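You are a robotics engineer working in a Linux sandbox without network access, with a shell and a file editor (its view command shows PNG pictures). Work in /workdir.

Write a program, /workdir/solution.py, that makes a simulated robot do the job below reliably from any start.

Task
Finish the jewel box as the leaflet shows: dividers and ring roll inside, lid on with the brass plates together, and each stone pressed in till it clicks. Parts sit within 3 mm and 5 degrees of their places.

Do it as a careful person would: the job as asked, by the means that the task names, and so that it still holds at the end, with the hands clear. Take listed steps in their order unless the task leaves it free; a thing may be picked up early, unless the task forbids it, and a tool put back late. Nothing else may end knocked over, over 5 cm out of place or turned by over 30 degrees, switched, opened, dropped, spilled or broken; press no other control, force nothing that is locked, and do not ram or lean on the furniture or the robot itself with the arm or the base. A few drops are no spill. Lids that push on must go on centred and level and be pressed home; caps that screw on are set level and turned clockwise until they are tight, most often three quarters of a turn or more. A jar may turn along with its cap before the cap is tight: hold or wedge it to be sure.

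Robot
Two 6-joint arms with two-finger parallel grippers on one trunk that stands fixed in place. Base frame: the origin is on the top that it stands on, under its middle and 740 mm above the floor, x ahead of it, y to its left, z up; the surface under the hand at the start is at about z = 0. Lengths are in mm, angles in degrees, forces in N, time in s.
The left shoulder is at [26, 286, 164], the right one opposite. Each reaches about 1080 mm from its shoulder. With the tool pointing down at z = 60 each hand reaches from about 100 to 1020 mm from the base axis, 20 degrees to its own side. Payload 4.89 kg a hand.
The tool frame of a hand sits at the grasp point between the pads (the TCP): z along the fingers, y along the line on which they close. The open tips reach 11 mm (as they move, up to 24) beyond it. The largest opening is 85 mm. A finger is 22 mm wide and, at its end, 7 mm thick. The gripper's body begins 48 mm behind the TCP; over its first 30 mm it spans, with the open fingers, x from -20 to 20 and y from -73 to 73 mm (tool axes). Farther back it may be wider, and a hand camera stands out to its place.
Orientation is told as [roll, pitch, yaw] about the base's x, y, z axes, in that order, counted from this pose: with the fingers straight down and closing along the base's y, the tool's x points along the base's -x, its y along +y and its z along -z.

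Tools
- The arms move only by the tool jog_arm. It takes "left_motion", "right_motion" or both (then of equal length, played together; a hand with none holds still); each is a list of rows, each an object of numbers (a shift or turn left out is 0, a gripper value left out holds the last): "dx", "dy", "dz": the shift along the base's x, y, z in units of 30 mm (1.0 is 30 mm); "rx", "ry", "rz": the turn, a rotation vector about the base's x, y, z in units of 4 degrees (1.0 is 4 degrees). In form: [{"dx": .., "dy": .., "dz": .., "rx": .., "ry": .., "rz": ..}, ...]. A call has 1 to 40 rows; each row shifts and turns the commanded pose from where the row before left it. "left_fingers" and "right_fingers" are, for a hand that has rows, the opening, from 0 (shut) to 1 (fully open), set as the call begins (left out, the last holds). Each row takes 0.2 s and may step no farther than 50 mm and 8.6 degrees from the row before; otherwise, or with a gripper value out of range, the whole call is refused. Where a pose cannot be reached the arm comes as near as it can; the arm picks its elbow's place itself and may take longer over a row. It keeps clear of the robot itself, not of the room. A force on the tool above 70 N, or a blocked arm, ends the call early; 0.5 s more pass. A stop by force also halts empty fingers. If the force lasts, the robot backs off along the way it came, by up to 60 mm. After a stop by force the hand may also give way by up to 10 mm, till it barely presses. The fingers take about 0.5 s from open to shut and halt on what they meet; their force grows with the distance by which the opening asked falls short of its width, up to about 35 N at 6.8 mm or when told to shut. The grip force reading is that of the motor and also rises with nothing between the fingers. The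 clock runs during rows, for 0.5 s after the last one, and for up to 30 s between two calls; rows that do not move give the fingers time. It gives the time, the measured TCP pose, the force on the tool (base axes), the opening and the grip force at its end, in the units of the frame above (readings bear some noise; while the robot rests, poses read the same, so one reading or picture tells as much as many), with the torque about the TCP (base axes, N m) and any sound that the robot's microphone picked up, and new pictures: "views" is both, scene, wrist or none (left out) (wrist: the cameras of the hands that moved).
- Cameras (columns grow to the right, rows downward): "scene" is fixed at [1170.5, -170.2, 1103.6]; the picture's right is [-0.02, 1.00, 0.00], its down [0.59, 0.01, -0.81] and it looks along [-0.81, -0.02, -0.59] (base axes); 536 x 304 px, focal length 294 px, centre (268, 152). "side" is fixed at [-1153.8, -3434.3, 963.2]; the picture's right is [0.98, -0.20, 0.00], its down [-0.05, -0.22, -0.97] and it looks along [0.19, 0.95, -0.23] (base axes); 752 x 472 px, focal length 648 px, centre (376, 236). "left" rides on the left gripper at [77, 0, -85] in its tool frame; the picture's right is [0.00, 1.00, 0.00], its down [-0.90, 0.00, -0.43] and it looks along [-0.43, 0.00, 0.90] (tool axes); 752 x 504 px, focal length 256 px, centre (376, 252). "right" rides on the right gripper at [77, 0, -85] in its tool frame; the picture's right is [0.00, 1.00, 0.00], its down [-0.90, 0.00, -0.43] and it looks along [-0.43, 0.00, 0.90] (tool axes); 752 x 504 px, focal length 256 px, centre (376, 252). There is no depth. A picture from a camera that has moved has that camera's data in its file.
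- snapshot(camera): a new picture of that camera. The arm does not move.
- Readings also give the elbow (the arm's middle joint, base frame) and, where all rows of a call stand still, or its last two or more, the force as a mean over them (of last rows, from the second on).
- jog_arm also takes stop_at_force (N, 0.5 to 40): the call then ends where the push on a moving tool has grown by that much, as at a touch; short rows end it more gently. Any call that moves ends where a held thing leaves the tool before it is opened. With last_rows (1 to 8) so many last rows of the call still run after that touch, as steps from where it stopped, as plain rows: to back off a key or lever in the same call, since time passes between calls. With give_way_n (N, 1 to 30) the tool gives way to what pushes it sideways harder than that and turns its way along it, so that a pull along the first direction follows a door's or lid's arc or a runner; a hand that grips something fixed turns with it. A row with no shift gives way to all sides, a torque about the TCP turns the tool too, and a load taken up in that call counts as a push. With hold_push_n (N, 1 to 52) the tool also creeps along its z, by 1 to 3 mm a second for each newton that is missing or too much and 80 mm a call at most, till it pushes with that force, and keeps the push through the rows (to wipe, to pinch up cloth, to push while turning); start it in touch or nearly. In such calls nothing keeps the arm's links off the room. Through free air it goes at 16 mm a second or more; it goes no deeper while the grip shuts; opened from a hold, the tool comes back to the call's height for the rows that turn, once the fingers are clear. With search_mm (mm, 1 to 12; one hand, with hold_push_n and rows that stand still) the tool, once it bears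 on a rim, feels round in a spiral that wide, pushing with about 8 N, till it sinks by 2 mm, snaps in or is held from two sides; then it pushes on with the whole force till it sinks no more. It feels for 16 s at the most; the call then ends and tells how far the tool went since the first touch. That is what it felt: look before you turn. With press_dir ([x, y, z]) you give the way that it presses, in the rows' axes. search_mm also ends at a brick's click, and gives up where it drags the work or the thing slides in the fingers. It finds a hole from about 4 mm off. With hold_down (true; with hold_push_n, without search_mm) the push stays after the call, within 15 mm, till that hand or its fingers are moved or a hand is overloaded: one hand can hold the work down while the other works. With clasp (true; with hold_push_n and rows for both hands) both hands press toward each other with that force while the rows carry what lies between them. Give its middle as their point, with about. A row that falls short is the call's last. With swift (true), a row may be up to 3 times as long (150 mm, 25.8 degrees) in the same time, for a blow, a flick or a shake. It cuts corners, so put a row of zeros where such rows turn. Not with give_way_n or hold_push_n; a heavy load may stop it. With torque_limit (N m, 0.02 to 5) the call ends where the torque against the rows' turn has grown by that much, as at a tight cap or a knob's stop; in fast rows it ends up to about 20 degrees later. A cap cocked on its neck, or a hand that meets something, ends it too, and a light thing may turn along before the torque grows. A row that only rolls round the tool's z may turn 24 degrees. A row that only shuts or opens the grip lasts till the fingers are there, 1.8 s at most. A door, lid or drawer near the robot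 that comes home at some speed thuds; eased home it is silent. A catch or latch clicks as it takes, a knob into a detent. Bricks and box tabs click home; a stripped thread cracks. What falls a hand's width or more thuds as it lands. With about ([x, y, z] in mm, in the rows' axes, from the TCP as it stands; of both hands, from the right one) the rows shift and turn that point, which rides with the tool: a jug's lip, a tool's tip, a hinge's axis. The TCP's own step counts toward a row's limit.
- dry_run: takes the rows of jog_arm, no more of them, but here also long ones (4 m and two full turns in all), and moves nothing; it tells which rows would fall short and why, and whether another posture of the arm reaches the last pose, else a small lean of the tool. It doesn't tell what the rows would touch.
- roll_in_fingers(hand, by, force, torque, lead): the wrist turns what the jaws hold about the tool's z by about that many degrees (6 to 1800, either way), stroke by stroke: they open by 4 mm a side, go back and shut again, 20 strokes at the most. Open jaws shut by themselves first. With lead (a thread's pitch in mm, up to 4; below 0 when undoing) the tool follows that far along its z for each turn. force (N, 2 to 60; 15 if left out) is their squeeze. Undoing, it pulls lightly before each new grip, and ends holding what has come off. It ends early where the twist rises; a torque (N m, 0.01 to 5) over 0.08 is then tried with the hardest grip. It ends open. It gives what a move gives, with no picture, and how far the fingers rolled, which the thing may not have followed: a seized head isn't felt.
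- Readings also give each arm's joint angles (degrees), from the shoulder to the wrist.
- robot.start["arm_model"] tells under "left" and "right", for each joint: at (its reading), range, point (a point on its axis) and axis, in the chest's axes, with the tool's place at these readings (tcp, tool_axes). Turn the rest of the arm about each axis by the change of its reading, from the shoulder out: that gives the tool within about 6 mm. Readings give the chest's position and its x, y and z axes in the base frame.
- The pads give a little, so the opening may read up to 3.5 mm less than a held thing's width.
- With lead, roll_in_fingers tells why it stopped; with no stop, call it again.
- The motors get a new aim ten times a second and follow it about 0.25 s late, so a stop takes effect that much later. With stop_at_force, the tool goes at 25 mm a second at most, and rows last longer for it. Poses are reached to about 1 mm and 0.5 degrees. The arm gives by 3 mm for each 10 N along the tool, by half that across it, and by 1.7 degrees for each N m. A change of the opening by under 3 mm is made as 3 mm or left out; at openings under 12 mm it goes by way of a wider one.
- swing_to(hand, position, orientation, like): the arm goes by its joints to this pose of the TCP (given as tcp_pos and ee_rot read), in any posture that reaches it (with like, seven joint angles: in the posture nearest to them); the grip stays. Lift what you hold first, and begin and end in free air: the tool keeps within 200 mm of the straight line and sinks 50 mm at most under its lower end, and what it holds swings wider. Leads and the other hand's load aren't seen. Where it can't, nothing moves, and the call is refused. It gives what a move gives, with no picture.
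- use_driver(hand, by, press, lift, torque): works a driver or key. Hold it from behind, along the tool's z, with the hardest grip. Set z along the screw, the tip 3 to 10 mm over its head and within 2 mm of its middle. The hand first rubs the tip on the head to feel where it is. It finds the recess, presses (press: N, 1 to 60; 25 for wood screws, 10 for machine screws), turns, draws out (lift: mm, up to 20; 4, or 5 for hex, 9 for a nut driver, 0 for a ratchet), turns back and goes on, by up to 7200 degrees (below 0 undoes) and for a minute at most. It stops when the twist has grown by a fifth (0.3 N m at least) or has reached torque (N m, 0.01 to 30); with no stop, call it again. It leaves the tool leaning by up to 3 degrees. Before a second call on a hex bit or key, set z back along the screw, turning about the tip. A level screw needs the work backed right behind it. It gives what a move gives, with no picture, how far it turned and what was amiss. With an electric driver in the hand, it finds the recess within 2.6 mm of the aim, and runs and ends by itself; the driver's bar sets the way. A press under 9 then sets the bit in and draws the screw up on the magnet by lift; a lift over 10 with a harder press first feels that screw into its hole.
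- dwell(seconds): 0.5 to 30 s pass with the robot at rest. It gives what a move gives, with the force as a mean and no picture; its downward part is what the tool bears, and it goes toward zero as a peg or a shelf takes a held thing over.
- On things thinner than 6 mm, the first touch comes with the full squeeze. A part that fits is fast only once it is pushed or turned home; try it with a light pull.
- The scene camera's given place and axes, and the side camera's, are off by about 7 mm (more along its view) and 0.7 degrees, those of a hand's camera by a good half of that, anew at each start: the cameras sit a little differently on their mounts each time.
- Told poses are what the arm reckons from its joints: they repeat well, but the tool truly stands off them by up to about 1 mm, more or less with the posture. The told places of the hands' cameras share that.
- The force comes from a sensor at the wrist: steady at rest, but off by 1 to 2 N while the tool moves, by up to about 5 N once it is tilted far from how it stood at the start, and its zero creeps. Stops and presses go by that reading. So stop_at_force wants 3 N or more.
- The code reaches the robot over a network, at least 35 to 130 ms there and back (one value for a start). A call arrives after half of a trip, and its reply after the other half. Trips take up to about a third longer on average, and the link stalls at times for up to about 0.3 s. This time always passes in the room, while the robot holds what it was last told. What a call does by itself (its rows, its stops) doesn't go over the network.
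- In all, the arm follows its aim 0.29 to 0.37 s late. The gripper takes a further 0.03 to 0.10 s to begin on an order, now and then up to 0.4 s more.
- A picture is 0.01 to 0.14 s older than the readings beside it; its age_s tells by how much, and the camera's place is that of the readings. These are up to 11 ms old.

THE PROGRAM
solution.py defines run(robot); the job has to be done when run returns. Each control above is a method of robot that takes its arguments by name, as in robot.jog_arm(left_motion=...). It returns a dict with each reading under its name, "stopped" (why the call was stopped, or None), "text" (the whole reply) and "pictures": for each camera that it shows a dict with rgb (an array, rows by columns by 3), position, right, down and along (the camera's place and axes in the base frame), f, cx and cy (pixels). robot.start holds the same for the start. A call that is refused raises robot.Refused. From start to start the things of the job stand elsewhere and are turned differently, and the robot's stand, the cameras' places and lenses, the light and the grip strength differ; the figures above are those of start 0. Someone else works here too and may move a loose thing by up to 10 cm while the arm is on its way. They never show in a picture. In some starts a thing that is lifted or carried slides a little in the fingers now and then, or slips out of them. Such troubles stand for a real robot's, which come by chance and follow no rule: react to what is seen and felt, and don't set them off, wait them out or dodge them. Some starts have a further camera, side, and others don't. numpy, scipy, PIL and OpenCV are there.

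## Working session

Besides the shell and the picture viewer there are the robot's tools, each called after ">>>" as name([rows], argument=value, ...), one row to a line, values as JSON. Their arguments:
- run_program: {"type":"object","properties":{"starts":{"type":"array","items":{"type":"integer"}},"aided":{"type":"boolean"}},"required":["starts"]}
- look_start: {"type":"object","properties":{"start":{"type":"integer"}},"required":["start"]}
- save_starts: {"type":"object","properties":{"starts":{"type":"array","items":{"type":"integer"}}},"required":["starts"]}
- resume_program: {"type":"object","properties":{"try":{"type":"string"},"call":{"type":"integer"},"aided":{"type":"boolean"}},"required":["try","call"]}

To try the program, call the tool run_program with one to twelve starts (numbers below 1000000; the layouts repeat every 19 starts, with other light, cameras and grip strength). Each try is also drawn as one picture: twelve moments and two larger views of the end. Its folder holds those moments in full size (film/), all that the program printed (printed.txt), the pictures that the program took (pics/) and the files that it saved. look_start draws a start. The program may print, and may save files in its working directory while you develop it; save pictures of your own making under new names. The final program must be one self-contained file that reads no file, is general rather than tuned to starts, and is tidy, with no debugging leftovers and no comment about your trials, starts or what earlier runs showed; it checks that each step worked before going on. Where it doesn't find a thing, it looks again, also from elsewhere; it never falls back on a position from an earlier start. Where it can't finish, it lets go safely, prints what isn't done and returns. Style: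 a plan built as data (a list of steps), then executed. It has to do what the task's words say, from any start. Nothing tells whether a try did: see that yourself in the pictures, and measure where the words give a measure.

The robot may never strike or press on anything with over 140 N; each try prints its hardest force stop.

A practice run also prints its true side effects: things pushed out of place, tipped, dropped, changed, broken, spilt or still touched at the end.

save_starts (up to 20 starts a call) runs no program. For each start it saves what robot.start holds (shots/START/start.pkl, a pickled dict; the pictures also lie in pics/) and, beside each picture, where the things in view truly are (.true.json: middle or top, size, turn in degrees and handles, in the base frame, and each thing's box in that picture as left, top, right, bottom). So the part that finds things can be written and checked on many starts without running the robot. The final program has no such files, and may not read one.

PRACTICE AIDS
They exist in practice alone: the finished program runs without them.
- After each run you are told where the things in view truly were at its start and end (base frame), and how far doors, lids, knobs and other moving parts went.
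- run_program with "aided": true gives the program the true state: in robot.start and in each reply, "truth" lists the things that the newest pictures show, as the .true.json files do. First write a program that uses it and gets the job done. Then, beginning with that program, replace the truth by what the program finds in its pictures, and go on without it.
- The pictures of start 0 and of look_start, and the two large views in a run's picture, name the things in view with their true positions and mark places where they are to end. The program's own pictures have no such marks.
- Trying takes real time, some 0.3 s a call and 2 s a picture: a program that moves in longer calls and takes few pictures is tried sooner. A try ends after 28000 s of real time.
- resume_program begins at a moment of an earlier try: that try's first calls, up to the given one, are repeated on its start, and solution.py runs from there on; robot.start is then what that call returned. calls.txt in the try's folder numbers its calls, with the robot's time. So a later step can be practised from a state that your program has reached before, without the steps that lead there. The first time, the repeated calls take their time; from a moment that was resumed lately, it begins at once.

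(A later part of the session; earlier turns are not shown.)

```bash
cd /workdir; ls; wc -l src/*.py; cat build.sh; cat src/a_geometry.py src/b_things.py
```

```text
build.sh
pics
runs
shots
solution.py
src
start0
tmp
  217 src/a_geometry.py
  103 src/b_things.py
  176 src/c_views.py
  199 src/d_fit.py
  234 src/e_scene.py
  242 src/f_arm.py
  168 src/g_grips.py
  218 src/h_eyes.py
  310 src/i_job.py
   80 src/z_debug.py
 1947 total
#!/bin/sh
# build.sh [final]
cd /workdir/src
if [ "$1" = final ]; then cat [a-y]_*.py > ../solution.py; else cat [a-z]_*.py > ../solution.py; fi
python -m py_compile ../solution.py && wc -l ../solution.py; rm -rf ../__pycache__
"""Finishes the jewel box: dividers, ring roll, lid and six stones, in the leaflet's order.

Every thing has a small solid model that is found and fitted in the hand cameras' pictures.
PLAN lists where each part belongs.  For each step the robot looks, picks a grip that suits
both ends of the way, carries the part, seats it by touch and looks again to see that it sits.
Lengths are in mm and angles in degrees; a pose is a 4 x 4 matrix in the base frame.
"""
from collections import namedtuple
from functools import cached_property, lru_cache
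from itertools import product

import cv2
import numpy as np
from numpy.linalg import inv, norm
from scipy.spatial import ConvexHull
from scipy.spatial.transform import Rotation


# ---------------------------------------------------------------- poses

def shift(x=0.0, y=0.0, z=0.0):
    pose = np.eye(4)
    pose[:3, 3] = x, y, z
    return pose


def turn(x=0.0, y=0.0, z=0.0):
    """The pose that turns by this rotation vector."""
    pose = np.eye(4)
    pose[:3, :3] = cv2.Rodrigues(np.radians([x, y, z]))[0]
    return pose


def turn_of(pose):
    """The rotation vector of a pose."""
    return Rotation.from_matrix(pose[:3, :3]).as_rotvec(degrees=True)


def placed(pose, position):
    """The same orientation at another position."""
    pose = pose.copy()
    pose[:3, 3] = position
    return pose


def apply(pose, points):
    """Points carried by one pose, or by each of a stack of poses."""
    if pose.ndim == 3:
        return points @ pose[:, :3, :3].transpose(0, 2, 1) + pose[:, None, :3, 3]
    return points @ pose[:3, :3].T + pose[:3, 3]


def nudged(pose, change, pivot):
    """The pose shifted by change[:3] and turned by change[3:] about a point of its own."""
    at = apply(pose, np.asarray(pivot, float))
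    return shift(*(at + change[:3])) @ turn(*change[3:]) @ shift(*-at) @ pose


def alike(pose, other, distance, angle):
    return norm((pose - other)[:3, 3]) < distance and norm(turn_of(pose @ inv(other))) < angle


def unit(vectors):
    return vectors / np.maximum(norm(vectors, axis=-1, keepdims=True), 1e-9)


def tilt_of(pose):
    return np.degrees(np.arccos(np.clip(pose[2, 2], -1, 1)))


def yaw_of(pose):
    return np.degrees(np.arctan2(pose[1, 0], pose[0, 0]))


def wrapped(angle):
    return (angle + 180) % 360 - 180


# ---------------------------------------------------------------- solids

class Solid:
    """A convex piece of one stuff."""

    def __init__(self, points, stuff):
        self.hull = ConvexHull(np.asarray(points, float))
        self.stuff = STUFFS.index(stuff)
        self.points = self.hull.points[self.hull.vertices]
        self.planes = np.unique(self.hull.equations.round(5), axis=0)
        self.centre = (self.points.min(0) + self.points.max(0)) / 2
        self.radius = norm(self.points - self.centre, axis=1).max()

    def edges(self, spacing):
        """Short pieces of all edges: rows of (middle, extent, normal, other normal)."""
        hull, rows = self.hull, []
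        for face, neighbours in enumerate(hull.neighbors):
            for corner, other in enumerate(neighbours):
                one, two = hull.equations[face, :3], hull.equations[other, :3]
                if other > face and one @ two < 0.9999:
                    a, b = hull.points[np.delete(hull.simplices[face], corner)]
                    count = max(1, round(norm(b - a) / spacing))
                    rows += [(a + (b - a) * (k + 0.5) / count, (b - a) / count, one, two)
                             for k in range(count)]
        return np.array(rows)

    def skin(self, spacing):
        """Points spread evenly over the surface, and their normals."""
        a, b, c = self.hull.points[self.hull.simplices].transpose(1, 0, 2)
        areas = np.cumsum(norm(np.cross(b - a, c - a), axis=1) / 2)
        marks = np.arange(0.5, areas[-1] / spacing ** 2)
        face = np.searchsorted(areas, marks * spacing ** 2)
        u, v = (marks[:, None] * [0.7548776662, 0.5698402910] % 1).T[..., None]
        u, v = np.where(u + v > 1, (1 - u, 1 - v), (u, v))
        return a[face] + u * (b - a)[face] + v * (c - a)[face], self.hull.equations[face, :3]

    def holds(self, points, margin):
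        return (points @ self.planes[:, :3].T + self.planes[:, 3]).max(1) < margin


DIRECTIONS = unit(np.array([way for way in product(range(-2, 3), repeat=3) if max(map(abs, way)) == 2]))
UPRIGHT, UPSIDE_DOWN, ON_FACE, ON_BACK = (0, 0), (180, 0), (90, 0), (-90, 0)
ON_END, ON_OTHER_END = (0, 90), (0, -90)


class Shape:
    """A union of solids.

    It looks the same after any turn about z in `spins`; `rests` are the ways it can lie,
    those first from which it is soonest set upright.
    """

    def __init__(self, solids, spins=(0,), rests=(UPRIGHT,)):
        self.solids, self.spins, self.rests = solids, spins, rests
        self.stuffs = sorted({solid.stuff for solid in solids})
        self.points = np.vstack([solid.points for solid in solids])
        self.low, self.high = self.points.min(0), self.points.max(0)
        self.centre, self.size = (self.low + self.high) / 2, self.high - self.low
        self.radius = norm(self.points - self.centre, axis=1).max()

    @cached_property
    def edges(self):
        return np.vstack([solid.edges(np.clip(self.radius / 15, 1.5, 4)) for solid in self.solids])

    @cached_property
    def spacing(self):
        return np.sqrt(ConvexHull(self.points).area / 600)

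    @cached_property
    def skin(self):
        """Points, normals and stuffs of the outer surface."""
        pieces = []
        for solid in self.solids:
            points, normals = solid.skin(self.spacing)
            outer = np.ones(len(points), bool)
            for other in self.solids:
                outer &= ~other.holds(points + 0.1 * normals, 0)
            pieces.append((points[outer], normals[outer], np.full(outer.sum(), solid.stuff)))
        return [np.concatenate(column) for column in zip(*pieces)]

    @cached_property
    def unhidden(self):
        """For each of the DIRECTIONS, which points of the skin the shape itself leaves in sight."""
        points, normals, _ = self.skin
        rows = []
        for eye in self.centre + 400 * DIRECTIONS:
            depth = cast([(self, np.eye(4))], eye, unit(points - eye))[0]
            rows.append((depth > norm(points - eye, axis=1) - 2) | (((eye - points) * normals).sum(1) < 0))
        return np.array(rows)


def cast(bodies, eye, rays):
    """Depth, stuff, normal and body number of what unit rays from the eye meet first."""
    depth, normal = np.full(len(rays), np.inf), np.zeros((len(rays), 3))
    stuff, number = np.zeros(len(rays), int), np.full(len(rays), -1)

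    def toward(ball, start, directions):
        way = ball.centre - start
        gap = way @ way - ball.radius ** 2
        return directions @ way > (np.sqrt(gap) if gap > 0 else -np.inf)

    for index, (shape, pose) in enumerate(bodies):
        start, local = apply(inv(pose), eye), rays @ pose[:3, :3]
        near = np.flatnonzero(toward(shape, start, local))
        for solid in shape.solids if len(near) else ():
            some = near[toward(solid, start, local[near])]
            slope = local[some] @ solid.planes[:, :3].T + 1e-12
            reach = -(solid.planes[:, :3] @ start + solid.planes[:, 3]) / slope
            entering = np.where(slope < 0, reach, -np.inf)
            enter, leave = entering.max(1), np.where(slope > 0, reach, np.inf).min(1)
            hit = (enter > 0) & (enter < leave) & (enter < depth[some])
            some = some[hit]
            depth[some], stuff[some], number[some] = enter[hit], solid.stuff, index
            normal[some] = solid.planes[entering[hit].argmax(1), :3] @ pose[:3, :3].T
    return depth, stuff, normal, number


def span(extent):
    return (-extent, extent) if np.isscalar(extent) else extent


def block(x, y, z, stuff):
    """Each extent is a (from, to) pair or a half width."""
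    return Solid(list(product(span(x), span(y), span(z))), stuff)


def ellipse(x, y, corners=24):
    angles = np.linspace(0, 2 * np.pi, corners, endpoint=False)
    return np.c_[x * np.cos(angles), y * np.sin(angles)]


def octagon(half, cut):
    corner = np.array([(half, half - cut), (half - cut, half)])
    return np.vstack([corner * signs for signs in product((1, -1), repeat=2)])


def tower(outline, levels, stuff, at=(0, 0)):
    """An outline stacked up; each level is (scale, height)."""
    return Solid([(*(at + scale * corner), z) for scale, z in levels for corner in outline], stuff)


# ---------------------------------------------------------------- the things

STUFFS = ("table", "board", "paper", "black", "wood", "velvet", "brass", "pine",
          "purple", "teal", "orange", "red", "blue", "joint cap")
CROSSING = -22            # where the dividers cross, along the box
FLOOR, RIM = 8, 42        # heights in the box
LID_FOOT, LID_TOP = 35, 17
CUPS = {"oval": [(55, 0), (-55, 0)], "round": [(27, 32), (-27, 32)],
        "square": [(27, -32), (-27, -32)]}
DOME = [(0.97, 0), (1, 9.7), (0.95, 11.9), (0.81, 13.8), (0.59, 15.4), (0.31, 16.4), (0.04, 16.7)]


def box_shape():
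    solids = [block(72, 47, (0, FLOOR), "velvet"), block(12, (-55.6, -55), (24, 38), "brass")]
    for side in (1, -1):
        solids += [block(80, (47 * side, 55 * side), (0, RIM), "wood"),
                   block((72 * side, 80 * side), 47, (0, RIM), "wood")]
    return Shape(solids)


def lid_shape():
    outlines = {"oval": ellipse(12.9, 17.9), "round": ellipse(12.4, 12.4),
                "square": octagon(11.6, 3.5)}
    cups = [tower(outlines[kind], [(1, LID_TOP), (1, 21.5)], "brass", at)
            for kind, places in CUPS.items() for at in places]
    return Shape(cups + [block(71.5, 46.5, (0, 7), "wood"), block(80, 55, (7, 15.5), "wood"),
                         block(78.5, 53.5, (15.5, LID_TOP), "wood"),
                         block(12, (-55.6, -44), (LID_TOP, 18), "brass"),
                         tower(ellipse(5, 5, 16), [(1, LID_TOP), (1, 32)], "brass"),
                         tower(ellipse(10, 10), [(1, 32), (1, 43), (0.7, 46)], "brass")])


def divider_shape(half, notch, bridge):
    return Shape([block((-half, notch - 3.5), 3, (0, 25), "pine"),
                  block((notch - 3.5, notch + 3.5), 3, bridge, "pine"),
                  block((notch + 3.5, half), 3, (0, 25), "pine")],
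                 (0,) if notch else (0, 180),
                 [UPRIGHT, ON_END, ON_OTHER_END, ON_FACE, ON_BACK, UPSIDE_DOWN])


def rack_shape():
    return Shape([block(50, 45, (0, 4), "pine")] +
                 [block(50, y, (4, 12), "pine") for y in ((-45, -29.6), 22.4, (29.6, 45))],
                 (0, 180))


def roll_shape():
    ridges = [Solid([(x, middle + y, 18 + z) for x in (-40, 40) for y, z in ellipse(6, 6, 16)],
                    "velvet") for middle in (-12, 0, 12)]
    return Shape([block(40, 18, (0, 18), "velvet")] + ridges, (0, 180),
                 [UPRIGHT, ON_END, ON_FACE, UPSIDE_DOWN])


def leaflet_shape():
    profile = (-96.5, 0), (50, 265), (53, 265), (-93.5, 0)
    return Shape([Solid([(x, y, z) for x in (-210, 210) for y, z in profile], "paper")])


def stone_shape(outline, levels, stuff, spin, rests):
    return Shape([tower(outline, levels, stuff)], range(0, 360, spin), rests)


SHAPES = {
    "box": box_shape(),
    "lid": lid_shape(),
    "leaflet": leaflet_shape(),
    "rack": rack_shape(),
    "board": Shape([block(90, 60, (0, 6), "board")], (0, 180)),
    "tray": Shape([block(55, 45, (0, 22), "red")], (0, 180)),
    "bead": stone_shape(ellipse(18, 18), [(0.6, 0), (1, 15), (0.6, 30)], "blue", 15, [UPRIGHT]),
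    "long divider": divider_shape(71.5, CROSSING, (12.5, 25)),
    "short divider": divider_shape(46.5, 0, (0, 12.5)),
    "ring roll": roll_shape(),
    "oval": stone_shape(ellipse(10.5, 15.5, 32), DOME, "purple", 180, [UPRIGHT, ON_END, UPSIDE_DOWN]),
    "round": stone_shape(ellipse(10, 10), DOME, "teal", 15, [UPRIGHT, ON_END, UPSIDE_DOWN]),
    "square": stone_shape(octagon(9.5, 3.1), [(0.95, 0), (1, 1), (1, 9.5), (0.61, 14)], "orange", 90,
                          [UPRIGHT, ON_END, UPSIDE_DOWN]),
}


def tip_reach(opening):
    """How far the finger tips stand beyond the TCP."""
    return 11.5 + 57.15 * (np.sqrt(1 - ((opening / 2 - 5) / 57.15) ** 2) - 0.755)


@lru_cache(None)
def hand_shape(opening):
    """Fingers, links, body and camera in the tool frame."""
    y, tip = opening / 2, tip_reach(opening)
    solids = [Solid([(*corner, z) for corner in ellipse(38, 38, 12) for z in (-62, -190)], "black"),
              block(20, 40, (-80, -52), "black"), block((30, 100), 16, (-122, -92), "black"),
              block((-58, -20), 22, (-136, -94), "black")]
    for side in (1, -1):
        solids += [block(11, (side * y, side * (y + 7)), (tip - 38, tip), "black"),
                   Solid([(x, side * (y + out), tip - back) for x in (-11, 11) for out, back in
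                          ((7, 5), (13, 18), (15, 38), (7, 38))], "black"),
                   Solid([(x * sign, side * across, z) for sign in (1, -1) for x, across, z in
                          ((12, y + 2, tip - 38), (12, y + 15, tip - 38), (19, y + 2, tip - 46),
                           (14, y + 30, tip - 50), (14, y / 2 + 52, -60), (19, 40, -75),
                           (19, 10, -62))], "black")]
    return Shape(solids)
```

```bash
cd /workdir; cat src/f_arm.py src/g_grips.py
```

```text
# ---------------------------------------------------------------- the arms

DOWN = np.diag([-1.0, 1, -1, 1])     # the tool pointing down, closing along y
HIGH = 340                           # a TCP height that clears everything on the table
CLEAR = 58                           # the height that hand and load keep to on their way
Posture = namedtuple("Posture", "fine radius spin joints")


class Trouble(Exception):
    """Something did not go as planned: look again and retry."""


class OutOfReach(Trouble):
    """This arm cannot get there: the other one may."""


@lru_cache(None)
def outline_points(shape):
    return np.vstack([shape.edges[::2, 0], shape.skin[0], shape.points])


def between(start, goal, share, extra_turn=0):
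    """Tool poses at these shares of the straight way: yaw and lean change evenly."""
    def split(pose):
        x, y, z, w = Rotation.from_matrix((pose @ DOWN)[:3, :3]).as_quat()
        yaw = np.degrees(2 * np.arctan2(z, w))
        return yaw, turn_of(turn(z=-yaw) @ pose @ DOWN)

    (yaw, lean), (last_yaw, last_lean) = split(start), split(goal)
    swing = wrapped(last_yaw - yaw) + extra_turn
    return np.array([shift(*(start[:3, 3] + s * (goal - start)[:3, 3])) @ turn(z=yaw + s * swing) @
                     turn(*(lean + s * (last_lean - lean))) @ DOWN for s in share])


def steps_of(path):
    """The shifts and rotation vectors from each pose of a path to the next."""
    turns = path[1:, :3, :3] @ path[:-1, :3, :3].transpose(0, 2, 1)
    return np.diff(path[:, :3, 3], axis=0), Rotation.from_matrix(turns).as_rotvec(degrees=True)


def paced(path, stride, twist):
    """The same way in even steps of at most `stride` mm and `twist` degrees, eased at the ends."""
    shifts, turns = steps_of(path)
    clock = np.r_[0, np.cumsum(np.maximum(norm(shifts, axis=1) / stride,
                                          norm(turns, axis=1) / twist) + 1e-9)]
    sizes = np.r_[0.4, np.ones(int(np.ceil(max(clock[-1] - 0.8, 0)))), 0.4]
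    poses = [path[0]]
    for moment in np.cumsum(sizes) / sizes.sum() * clock[-1]:
        k = min(np.searchsorted(clock, moment), len(clock) - 1) - 1
        share = (moment - clock[k]) / (clock[k + 1] - clock[k])
        poses.append(placed(turn(*(share * turns[k])) @ path[k], path[k, :3, 3] + share * shifts[k]))
    return np.array(poses)


def rows_of(path):
    return [dict(zip(("dx", "dy", "dz", "rx", "ry", "rz"), map(float, np.r_[way / 30, twist / 4])))
            for way, twist in zip(*steps_of(path))]


class Arm:
    """One arm with its hand and camera."""

    def __init__(self, robot, side):
        self.robot, self.side, self.sign = robot, side, 1 if side == "left" else -1
        self.base = np.array(robot.start["arm_model"][side]["point"][0])
        self.lens, self.calibrated, self.parked = np.zeros(6), False, False
        self.load = self.hold = None      # the thing in the fingers and its pose in the tool frame
        self.clicked = False              # whether the last sound was of a stone going home
        self.dead_ends = []               # tool poses that the arm has failed to get to
        self.read(robot.start)

    def read(self, reply):
        self.pose = shift(*reply[self.side + "_tcp_pos"])
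        self.pose[:3, :3] = Rotation.from_euler("xyz", reply[self.side + "_ee_rot"], True).as_matrix()
        self.pose = self.pose @ DOWN
        self.opening = float(np.clip(reply[self.side + "_width"], 0, 85))
        heard = str(reply.get("heard"))
        if "snap" in heard or "pop" in heard:
            self.clicked = heard.rfind("snap") > heard.rfind("pop")
        if self.load:
            self.load.pose = self.pose @ self.hold

    def posture(self, poses):
        """Whether the arm can take these tool poses, and where its wrist and forearm then are."""
        along, across = poses[:, :3, 2], -poses[:, :3, 0]
        wrist = poses[:, :3, 3] - 242 * along
        x, y, _ = (wrist - self.base).T
        radius = np.minimum(np.hypot(x, y), norm((wrist + 112 * along - self.base)[:, :2], axis=1))
        heading = np.arctan2(y, x) + self.sign * np.arcsin(np.minimum(134 / np.hypot(x, y), 1))
        ahead = np.c_[np.cos(heading), np.sin(heading), 0 * x]
        left = np.cross([0, 0, 1], ahead)
        axis = unit(np.cross(along, left))
        knuckle = wrist - 100 * axis
        out, up = ((knuckle - self.base) * ahead).sum(1), knuckle[:, 2] - 164
        bend = np.arccos(np.clip((out ** 2 + up ** 2 - 425 ** 2 - 392 ** 2) / (2 * 425 * 392), -1, 1))
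        rise = np.arctan2(up, out) + np.arctan2(392 * np.sin(bend), 425 + 392 * np.cos(bend))
        spin = np.degrees(np.arctan2((np.cross(across, axis) * along).sum(1), (axis * across).sum(1)))
        fine = ((radius > 210) & (bend > 0.25) & (bend < 2.8) & (abs(spin) < 172) &
                (abs((along * left).sum(1)) < 0.9))
        elbow = self.base + [0, 0, 164] + 425 * (ahead * np.cos(rise)[:, None] +
                                                 np.outer(np.sin(rise), [0, 0, 1]))
        forearm = knuckle + 127 * self.sign * left
        joints = [wrist + 50 * along, wrist, wrist - 45 * along, knuckle, (knuckle + forearm) / 2]
        joints += [forearm + share * (elbow - forearm) for share in (0, 0.2, 0.4, 0.6)]
        joints += [elbow - aside * self.sign * left for aside in (70, 140, 180)]
        return Posture(fine, radius, spin, np.stack(joints, 1))

    def links_gap(self, posture, terrain):
        return terrain.gap(posture.joints, 45) - 45

    def route(self, goal, terrain, start=None, opening=None, load=None):
        """A clear path to a tool pose, or None.  It passes over what is known and over CLEAR."""
        if any(alike(goal, pose, 15, 10) for pose in self.dead_ends):
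            return None
        start = self.pose if start is None else start
        points = outline_points(hand_shape(round(self.opening if opening is None else opening)))
        if load is not None:
            points = np.vstack([points, load])
        way = (goal - start)[:3, 3] * [1, 1, 0]
        share = np.linspace(0, 1, 14 + int(norm(way) / 14))
        best, margin = (np.inf, None), 22 if load is None else 15
        for extra_turn in (0, 360, -360):
            straight = between(start, goal, share, extra_turn)
            for bulge in (0, 0.2, -0.2, 0.45, -0.45):
                path = straight.copy()
                path[:, :3, 3] += np.outer(bulge * np.sin(np.pi * share), np.cross([0, 0, 1], way))
                posture = self.posture(path)
                if not posture.fine[1:].all() or abs(np.diff(posture.spin)).max() > 90:
                    continue
                swept = apply(path, points)
                gap = np.minimum(terrain.gap(swept, 14), self.links_gap(posture, terrain))
                lack = np.maximum(margin - gap, CLEAR - swept[..., 2].min(1))
                need = path[:, 2, 3] + np.maximum(lack, 0)
                shifts, turns = steps_of(path)
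                run = np.r_[0, np.cumsum(norm(shifts[:, :2], axis=1) + 1.5 * norm(turns, axis=1))]
                path[:, 2, 3] = (need - np.maximum(abs(run[:, None] - run) - 15, 0)).max(1)
                cost = run[-1] + 4 * path[:, 2, 3].mean() + 3 * np.maximum(250 - posture.radius, 0).max()
                if cost < best[0] and need.max() < 480 and self.posture(path).fine[1:].all():
                    best = cost, np.array([start, *path, goal])
                    if not bulge and posture.radius.min() > 250 and need.max() < max(need[0], need[-1]) + 60:
                        break
        return best[1]

    def reaches(self, path):
        """Asks the robot whether it can follow a path that begins at the tool."""
        coarse = path[np.unique(np.linspace(0, len(path) - 1, 40).round().astype(int))]
        try:
            reply = self.robot.dry_run(**{self.side + "_motion": rows_of(coarse)})
        except self.robot.Refused:
            return False
        return "fall short" not in reply["text"]

    def jog(self, rows, fingers=None, **options):
        """Runs rows; tells why they were stopped early, if they were."""
        if fingers is not None:
            options[self.side + "_fingers"] = float(np.clip(fingers / 85, 0, 1))
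        width = self.opening
        for first in range(0, len(rows), 40):
            reply = self.robot.jog_arm(**{self.side + "_motion": rows[first:first + 40]}, **options)
            self.read(reply)
            if self.load and fingers is None and (self.opening < 0.5 * width or
                                                  "left the tool" in (reply["stopped"] or "")):
                part, self.load = self.load, None
                part.lose()
                raise Trouble(f"the {part.name} slipped out of the fingers")
            if reply["stopped"]:
                return reply["stopped"]
        return None

    def follow(self, path, stride=None, fingers=None):
        """Moves along a path through free air."""
        stride = stride or (26 if self.load else 45)
        rows = rows_of(paced(np.array(path), stride, 6 if self.load else 8))
        stopped = self.jog(rows + [{"dx": 0.0}], fingers)
        if stopped or not alike(self.pose, path[-1], 5, 3):
            if not stopped or "blocked" in stopped:
                self.dead_ends.append(path[-1])
            self.rise(40)
            raise Trouble("the hand was stopped on its way" if stopped else "the arm fell short")

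    def go(self, goal, stride=None, fingers=None):
        self.follow([self.pose, goal], stride, fingers)

    def aim(self, goal, within=(0.4, 0.4, 2)):
        """Goes to a pose close by, and again while it lands too far off in x, y or z."""
        for _ in range(4):
            if (abs(self.pose - goal)[:3, 3] < within).all() and norm(turn_of(self.pose @ inv(goal))) < 0.3:
                break
            self.go(goal, 15)

    def feel(self, goal, force, stride=4):
        """Moves straight to a pose but stops at a touch; tells whether it touched."""
        rows = rows_of(paced(np.array([self.pose, goal]), stride, 2))
        return bool(self.jog(rows, stop_at_force=force))

    def wiggle(self):
        """Bears lightly on what the held part has met, and circles so that it can drop into its seat."""
        sizes = np.r_[0, np.linspace(0.25, 1, 36), 0.4, 0]
        self.jog(rows_of(np.array([
            shift(2 * size * np.cos(0.8 * k), 2 * size * np.sin(0.8 * k)) @
            placed(turn(z=size * np.sin(1.3 * k)) @ self.pose, self.pose[:3, 3])
            for k, size in enumerate(sizes)])), hold_push_n=4, press_dir=[0, 0, -1])

    def press(self, *forces):
        """Presses straight down with each force in turn, till a click is heard."""
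        for force in forces:
            if not self.clicked:
                self.feel(shift(z=-force / 3 - 14) @ self.pose, force, 1.5)

    def draw_back(self, distance):
        """Moves back along the fingers."""
        self.jog(rows_of(paced(np.array([self.pose, self.pose @ shift(z=-distance)]), 20, 8)))

    def rise(self, distance):
        self.jog(rows_of(paced(np.array([self.pose, shift(z=distance) @ self.pose]), 12, 8)))

    def set_fingers(self, opening):
        self.jog([{"dx": 0.0}] * 3, opening)

    def release(self, opening):
        self.load = None
        self.set_fingers(opening)

    def swing(self, heading):
        """Rises and swings round the arm's own base, high over the table."""
        top = placed(self.pose, [*self.pose[:2, 3], max(HIGH, self.pose[2, 3])])
        x, y, _ = top[:3, 3] - self.base
        first, radius = np.degrees(np.arctan2(y, x)), np.hypot(x, y)
        spin = self.posture(top[None]).spin[0]
        share = np.linspace(0, 1, 30)
        level = between(turn(z=-first) @ top, DOWN, share)
        if abs(spin + wrapped(-yaw_of(level[0] @ DOWN))) > 90:
            level = between(turn(z=-first) @ top, DOWN, share, -360 * np.sign(spin))
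        self.follow([self.pose] + [
            shift(*self.base) @ turn(z=first + s * (heading - first)) @
            placed(pose, [radius + min(2 * s, 1) * (450 - radius), 0, top[2, 3] + s * (HIGH - top[2, 3])])
            for s, pose in zip(share, level)])

    def look(self):
        return View(self.robot.snapshot(camera=self.side)["pictures"][self.side], self.lens, self.opening)


# ---------------------------------------------------------------- ways to hold a part

Grip = namedtuple("Grip", "tool width cost")      # the tool's pose in the part's frame
Move = namedtuple("Move", "cost grip opening goal final")
Hold = namedtuple("Hold", "widths tips offsets leans")

# For seating a part: the width across each direction of closing, the finger tips' height over
# the part's foot, and how far off its middle and how leaning the fingers may be.
HOLDS = {
    "short divider": Hold({0: 6}, 11, (0, 20, -20), (0, 20, -20)),
    "long divider": Hold({0: 6}, 11, (0, 15, 35, -45), (0, 20, -20)),
    "ring roll": Hold({0: 36}, 10, (0,), (0,)),
    "lid": Hold({yaw: 20 for yaw in range(0, 180, 15)}, 25.5, (0,), (0, 15, -15)),
    "oval": Hold({0: 32, 90: 22}, 4.6, (0,), (0,)),
    "round": Hold({yaw: 21 for yaw in range(0, 180, 15)}, 4.6, (0,), (0,)),
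    "square": Hold({0: 19, 90: 19}, 4.6, (0,), (0,)),
}


@lru_cache(None)
def seating_grips(kind):
    hold, grips = HOLDS[kind], []
    for (yaw, width), side, offset, lean in product(hold.widths.items(), (0, 180), hold.offsets,
                                                    hold.leans):
        slant = np.radians(lean)
        tips = shift(offset - 9 * np.tan(slant), 0, hold.tips + 11 * abs(np.sin(slant)))
        tool = turn(z=yaw) @ tips @ turn(y=lean) @ turn(z=side) @ DOWN @ shift(z=-tip_reach(width))
        grips.append(Grip(tool, width, abs(offset) / 2 + abs(lean) + 3 * (width - min(hold.widths.values()))))
    return grips


@lru_cache(None)
def dense_points(shape):
    return np.vstack([solid.skin(max(0.7, shape.radius / 40))[0] for solid in shape.solids])


def shifting_grips(shape, pose, goal):
    """Grips by which a part can be taken as it lies and be set down as in the goal."""
    cloud, ups, grips = dense_points(shape), np.array([pose[2, :3], goal[2, :3]]), []
    lowest = (cloud @ ups.T).min(0) + (1.5, -2.5 if tilt_of(goal) < 1 else 0.5)
    closings = [turn(z=yaw) for yaw in range(0, 360, 15 if len(shape.spins) > 4 else 90)]
    for closing in closings + [turn(x=90), turn(x=-90)] * int(shape.radius > 40):
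        across = cloud @ closing[:3, 1]
        width = np.ptp(across)
        if width > 81 or (abs(ups @ closing[:3, 1]) > (0.5, 0.1)).any():
            continue
        faces = cloud[across > across.max() - 0.8], cloud[across < across.min() + 0.8]
        for lean in range(0, 360, 15):
            frame = shift(*shape.centre) @ closing @ turn(y=lean) @ DOWN
            tilts = np.degrees(np.arccos(np.clip(-ups @ frame[:3, 2], -1, 1)))
            if tilts.max() > (76 if shape.radius > 40 else 56):
                continue
            pads, best = [apply(inv(frame), face) for face in faces], (0, None)
            for offset in (0, 1.5, -1.5, 3, -3, 6, -6) + (25, -25) * int(shape.radius > 40):
                tips = np.array(list(product((offset - 11, offset + 11), span(width / 2 + 9), [0])))
                depth = min(12, *((apply(frame, tips) @ ups.T).min(0) - lowest) / np.cos(np.radians(tilts)))
                covered = min(((abs(pad[:, 0] - offset) < 11) & (pad[:, 2] < depth)).mean() for pad in pads)
                covered = min(1, covered * max(1, np.ptp(pads[0][:, 0]) / 22)) - abs(offset) / 150
                if covered > best[0]:
                    best = covered, frame @ shift(offset, 0, depth - tip_reach(width))
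            if best[0] > 0.25:
                grips.append(Grip(best[1], width, 60 * (1 - best[0]) + (tilts ** 2).sum() / 200 + width / 4))
    return grips


def strain(arm, tools, opening, terrain):
    """The cost of these tool poses: endless where they cannot be taken, high where it is tight."""
    posture = arm.posture(tools)
    points = apply(tools, outline_points(hand_shape(round(opening))))
    cost = np.maximum(260 - posture.radius, 0) / 2 + np.maximum(abs(posture.spin) - 60, 0) / 12
    for margin, price in ((1, np.inf), (4, 25), (9, 10), (16, 4)):
        cost = cost + np.where(terrain.gap(points, margin) < 0, price, 0)
    fine = (posture.fine & arm.posture(tools @ shift(z=-60)).fine &
            (arm.links_gap(posture, terrain) > 5))
    return np.where(fine, cost, np.inf)


def pick_options(arm, pose, grips, terrain):
    """(cost, grip, opening) for the grips by which the arm can take a part, cheapest first."""
    options = []
    for width in {round(grip.width) for grip in grips}:
        some = [grip for grip in grips if round(grip.width) == width]
        tools = np.array([pose @ grip.tool for grip in some])
        wide, narrow = min(width + 18, 85), min(width + 8, 85)
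        costs = strain(arm, tools, wide, terrain), strain(arm, tools, narrow, terrain) + 20
        options += [(min(a, b) + grip.cost, grip, wide if a <= b else narrow)
                    for a, b, grip in zip(*costs, some) if min(a, b) < np.inf]
    return sorted(options, key=lambda option: option[0])


def release_pose(kind, tool, width, terrain):
    """Where the tool lets go: at the seat, or just above it if the fingers do not fit beside it."""
    if kind != "ring roll":
        return tool
    fingers = apply(tool, outline_points(hand_shape(round(width + 8))))
    return shift(z=2 - terrain.gap(fingers, 2)) @ tool


def seating_moves(arm, part, seat, terrain):
    """Moves that take the part straight to its seat."""
    moves = []
    for (cost, grip, opening), spin in product(pick_options(arm, part.pose, seating_grips(part.kind),
                                                            terrain), part.shape.spins):
        moves.append(Move(cost, grip, opening, seat @ turn(z=spin), True))
    costs = np.full(len(moves), np.inf)
    for width in {move.grip.width for move in moves}:
        some = [k for k, move in enumerate(moves) if move.grip.width == width]
        tools = np.array([release_pose(part.kind, moves[k].goal @ moves[k].grip.tool, width, terrain) for k in some])
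        picks = np.array([part.pose @ moves[k].grip.tool for k in some])
        costs[some] = (strain(arm, tools, width + 8, terrain) +
                       abs(arm.posture(tools).spin - arm.posture(picks).spin) / 20)
    return [move._replace(cost=move.cost + cost) for move, cost in zip(moves, costs) if cost < np.inf]


def free_spots(part, arms, terrain):
    """Bare places near the part that both arms reach, the best first."""
    spots = np.array(list(product(range(130, 560, 15), range(-330, 340, 15), [0])), float)
    reach = int(part.shape.radius)
    crowding = sum(terrain.under(spots, reach + margin) > 0 for margin in (8, 25, 45, 65))
    cost = norm(spots - part.centre, axis=1) + np.choose(crowding, [0, 100, 300, 900, np.inf])
    cost += 4 * np.maximum(220 - norm(spots, axis=1), 0)
    for arm in arms:
        cost += 8 * np.maximum(300 - norm(spots - arm.base, axis=1), 0)
    chosen = []
    while len(chosen) < 6 and cost.min() < np.inf:
        chosen.append(spots[cost.argmin()])
        cost[norm(spots - chosen[-1], axis=1) < 60] = np.inf
    return chosen


def ways_to_lie(shape, spots):
    """For each way of lying, the best first: a cost, and the poses on all spots."""
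    for rank, rest in enumerate(shape.rests if spots else ()):
        poses = np.array([resting(shape, rest, yaw, spot) for spot in spots for yaw in range(0, 360, 30)])
        spins = shape.spins[::1 + len(shape.spins) // 12] if rest not in (UPRIGHT, UPSIDE_DOWN) else [0]
        yield 200 + 150 * rank, [poses @ turn(z=spin) for spin in spins]


def put_options(arm, tools, width, spin, terrain):
    """(cost, tool pose) for those of these poses at which the arm can let go, cheapest first."""
    drop = np.maximum(0.5 - apply(tools, hand_shape(round(width)).points)[..., 2].min(1), 0)
    tools = tools + drop[:, None, None] * (shift(z=1) - shift())
    costs = (strain(arm, tools, min(width + 10, 85), terrain) + np.where(drop < 4.5, 3 * drop, np.inf) +
             abs(arm.posture(tools).spin - spin) / 20 + np.linspace(0, 30, len(tools)))
    return [(costs[k], tools[k]) for k in np.argsort(costs) if costs[k] < np.inf]


def shifting_moves(arm, part, goals, terrain):
    """Moves that set the part down in one of these poses, which all have the same side up."""
    grips = seating_grips("lid") if part.kind == "lid" else shifting_grips(part.shape, part.pose, goals[0])
    moves = []
    for cost, grip, opening in pick_options(arm, part.pose, grips, terrain)[:16]:
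        spin = arm.posture((part.pose @ grip.tool)[None]).spin
        moves += [Move(cost + more, grip, opening, tool @ inv(grip.tool), False)
                  for more, tool in put_options(arm, goals @ grip.tool, grip.width, spin, terrain)[:3]]
    return moves


def moves_for(arm, part, seat, spots, terrain):
    """The arm's moves that bring a part to its seat, and then those to a better place; the best first."""
    if tilt_of(part.pose) < 6:
        yield from sorted(seating_moves(arm, part, seat, terrain), key=lambda move: move.cost)[:40]
    for detour, variants in ways_to_lie(part.shape, spots):
        moves = [move._replace(cost=move.cost + detour)
                 for goals in variants for move in shifting_moves(arm, part, goals, terrain)]
        yield from sorted(moves, key=lambda move: move.cost)[:20]
```

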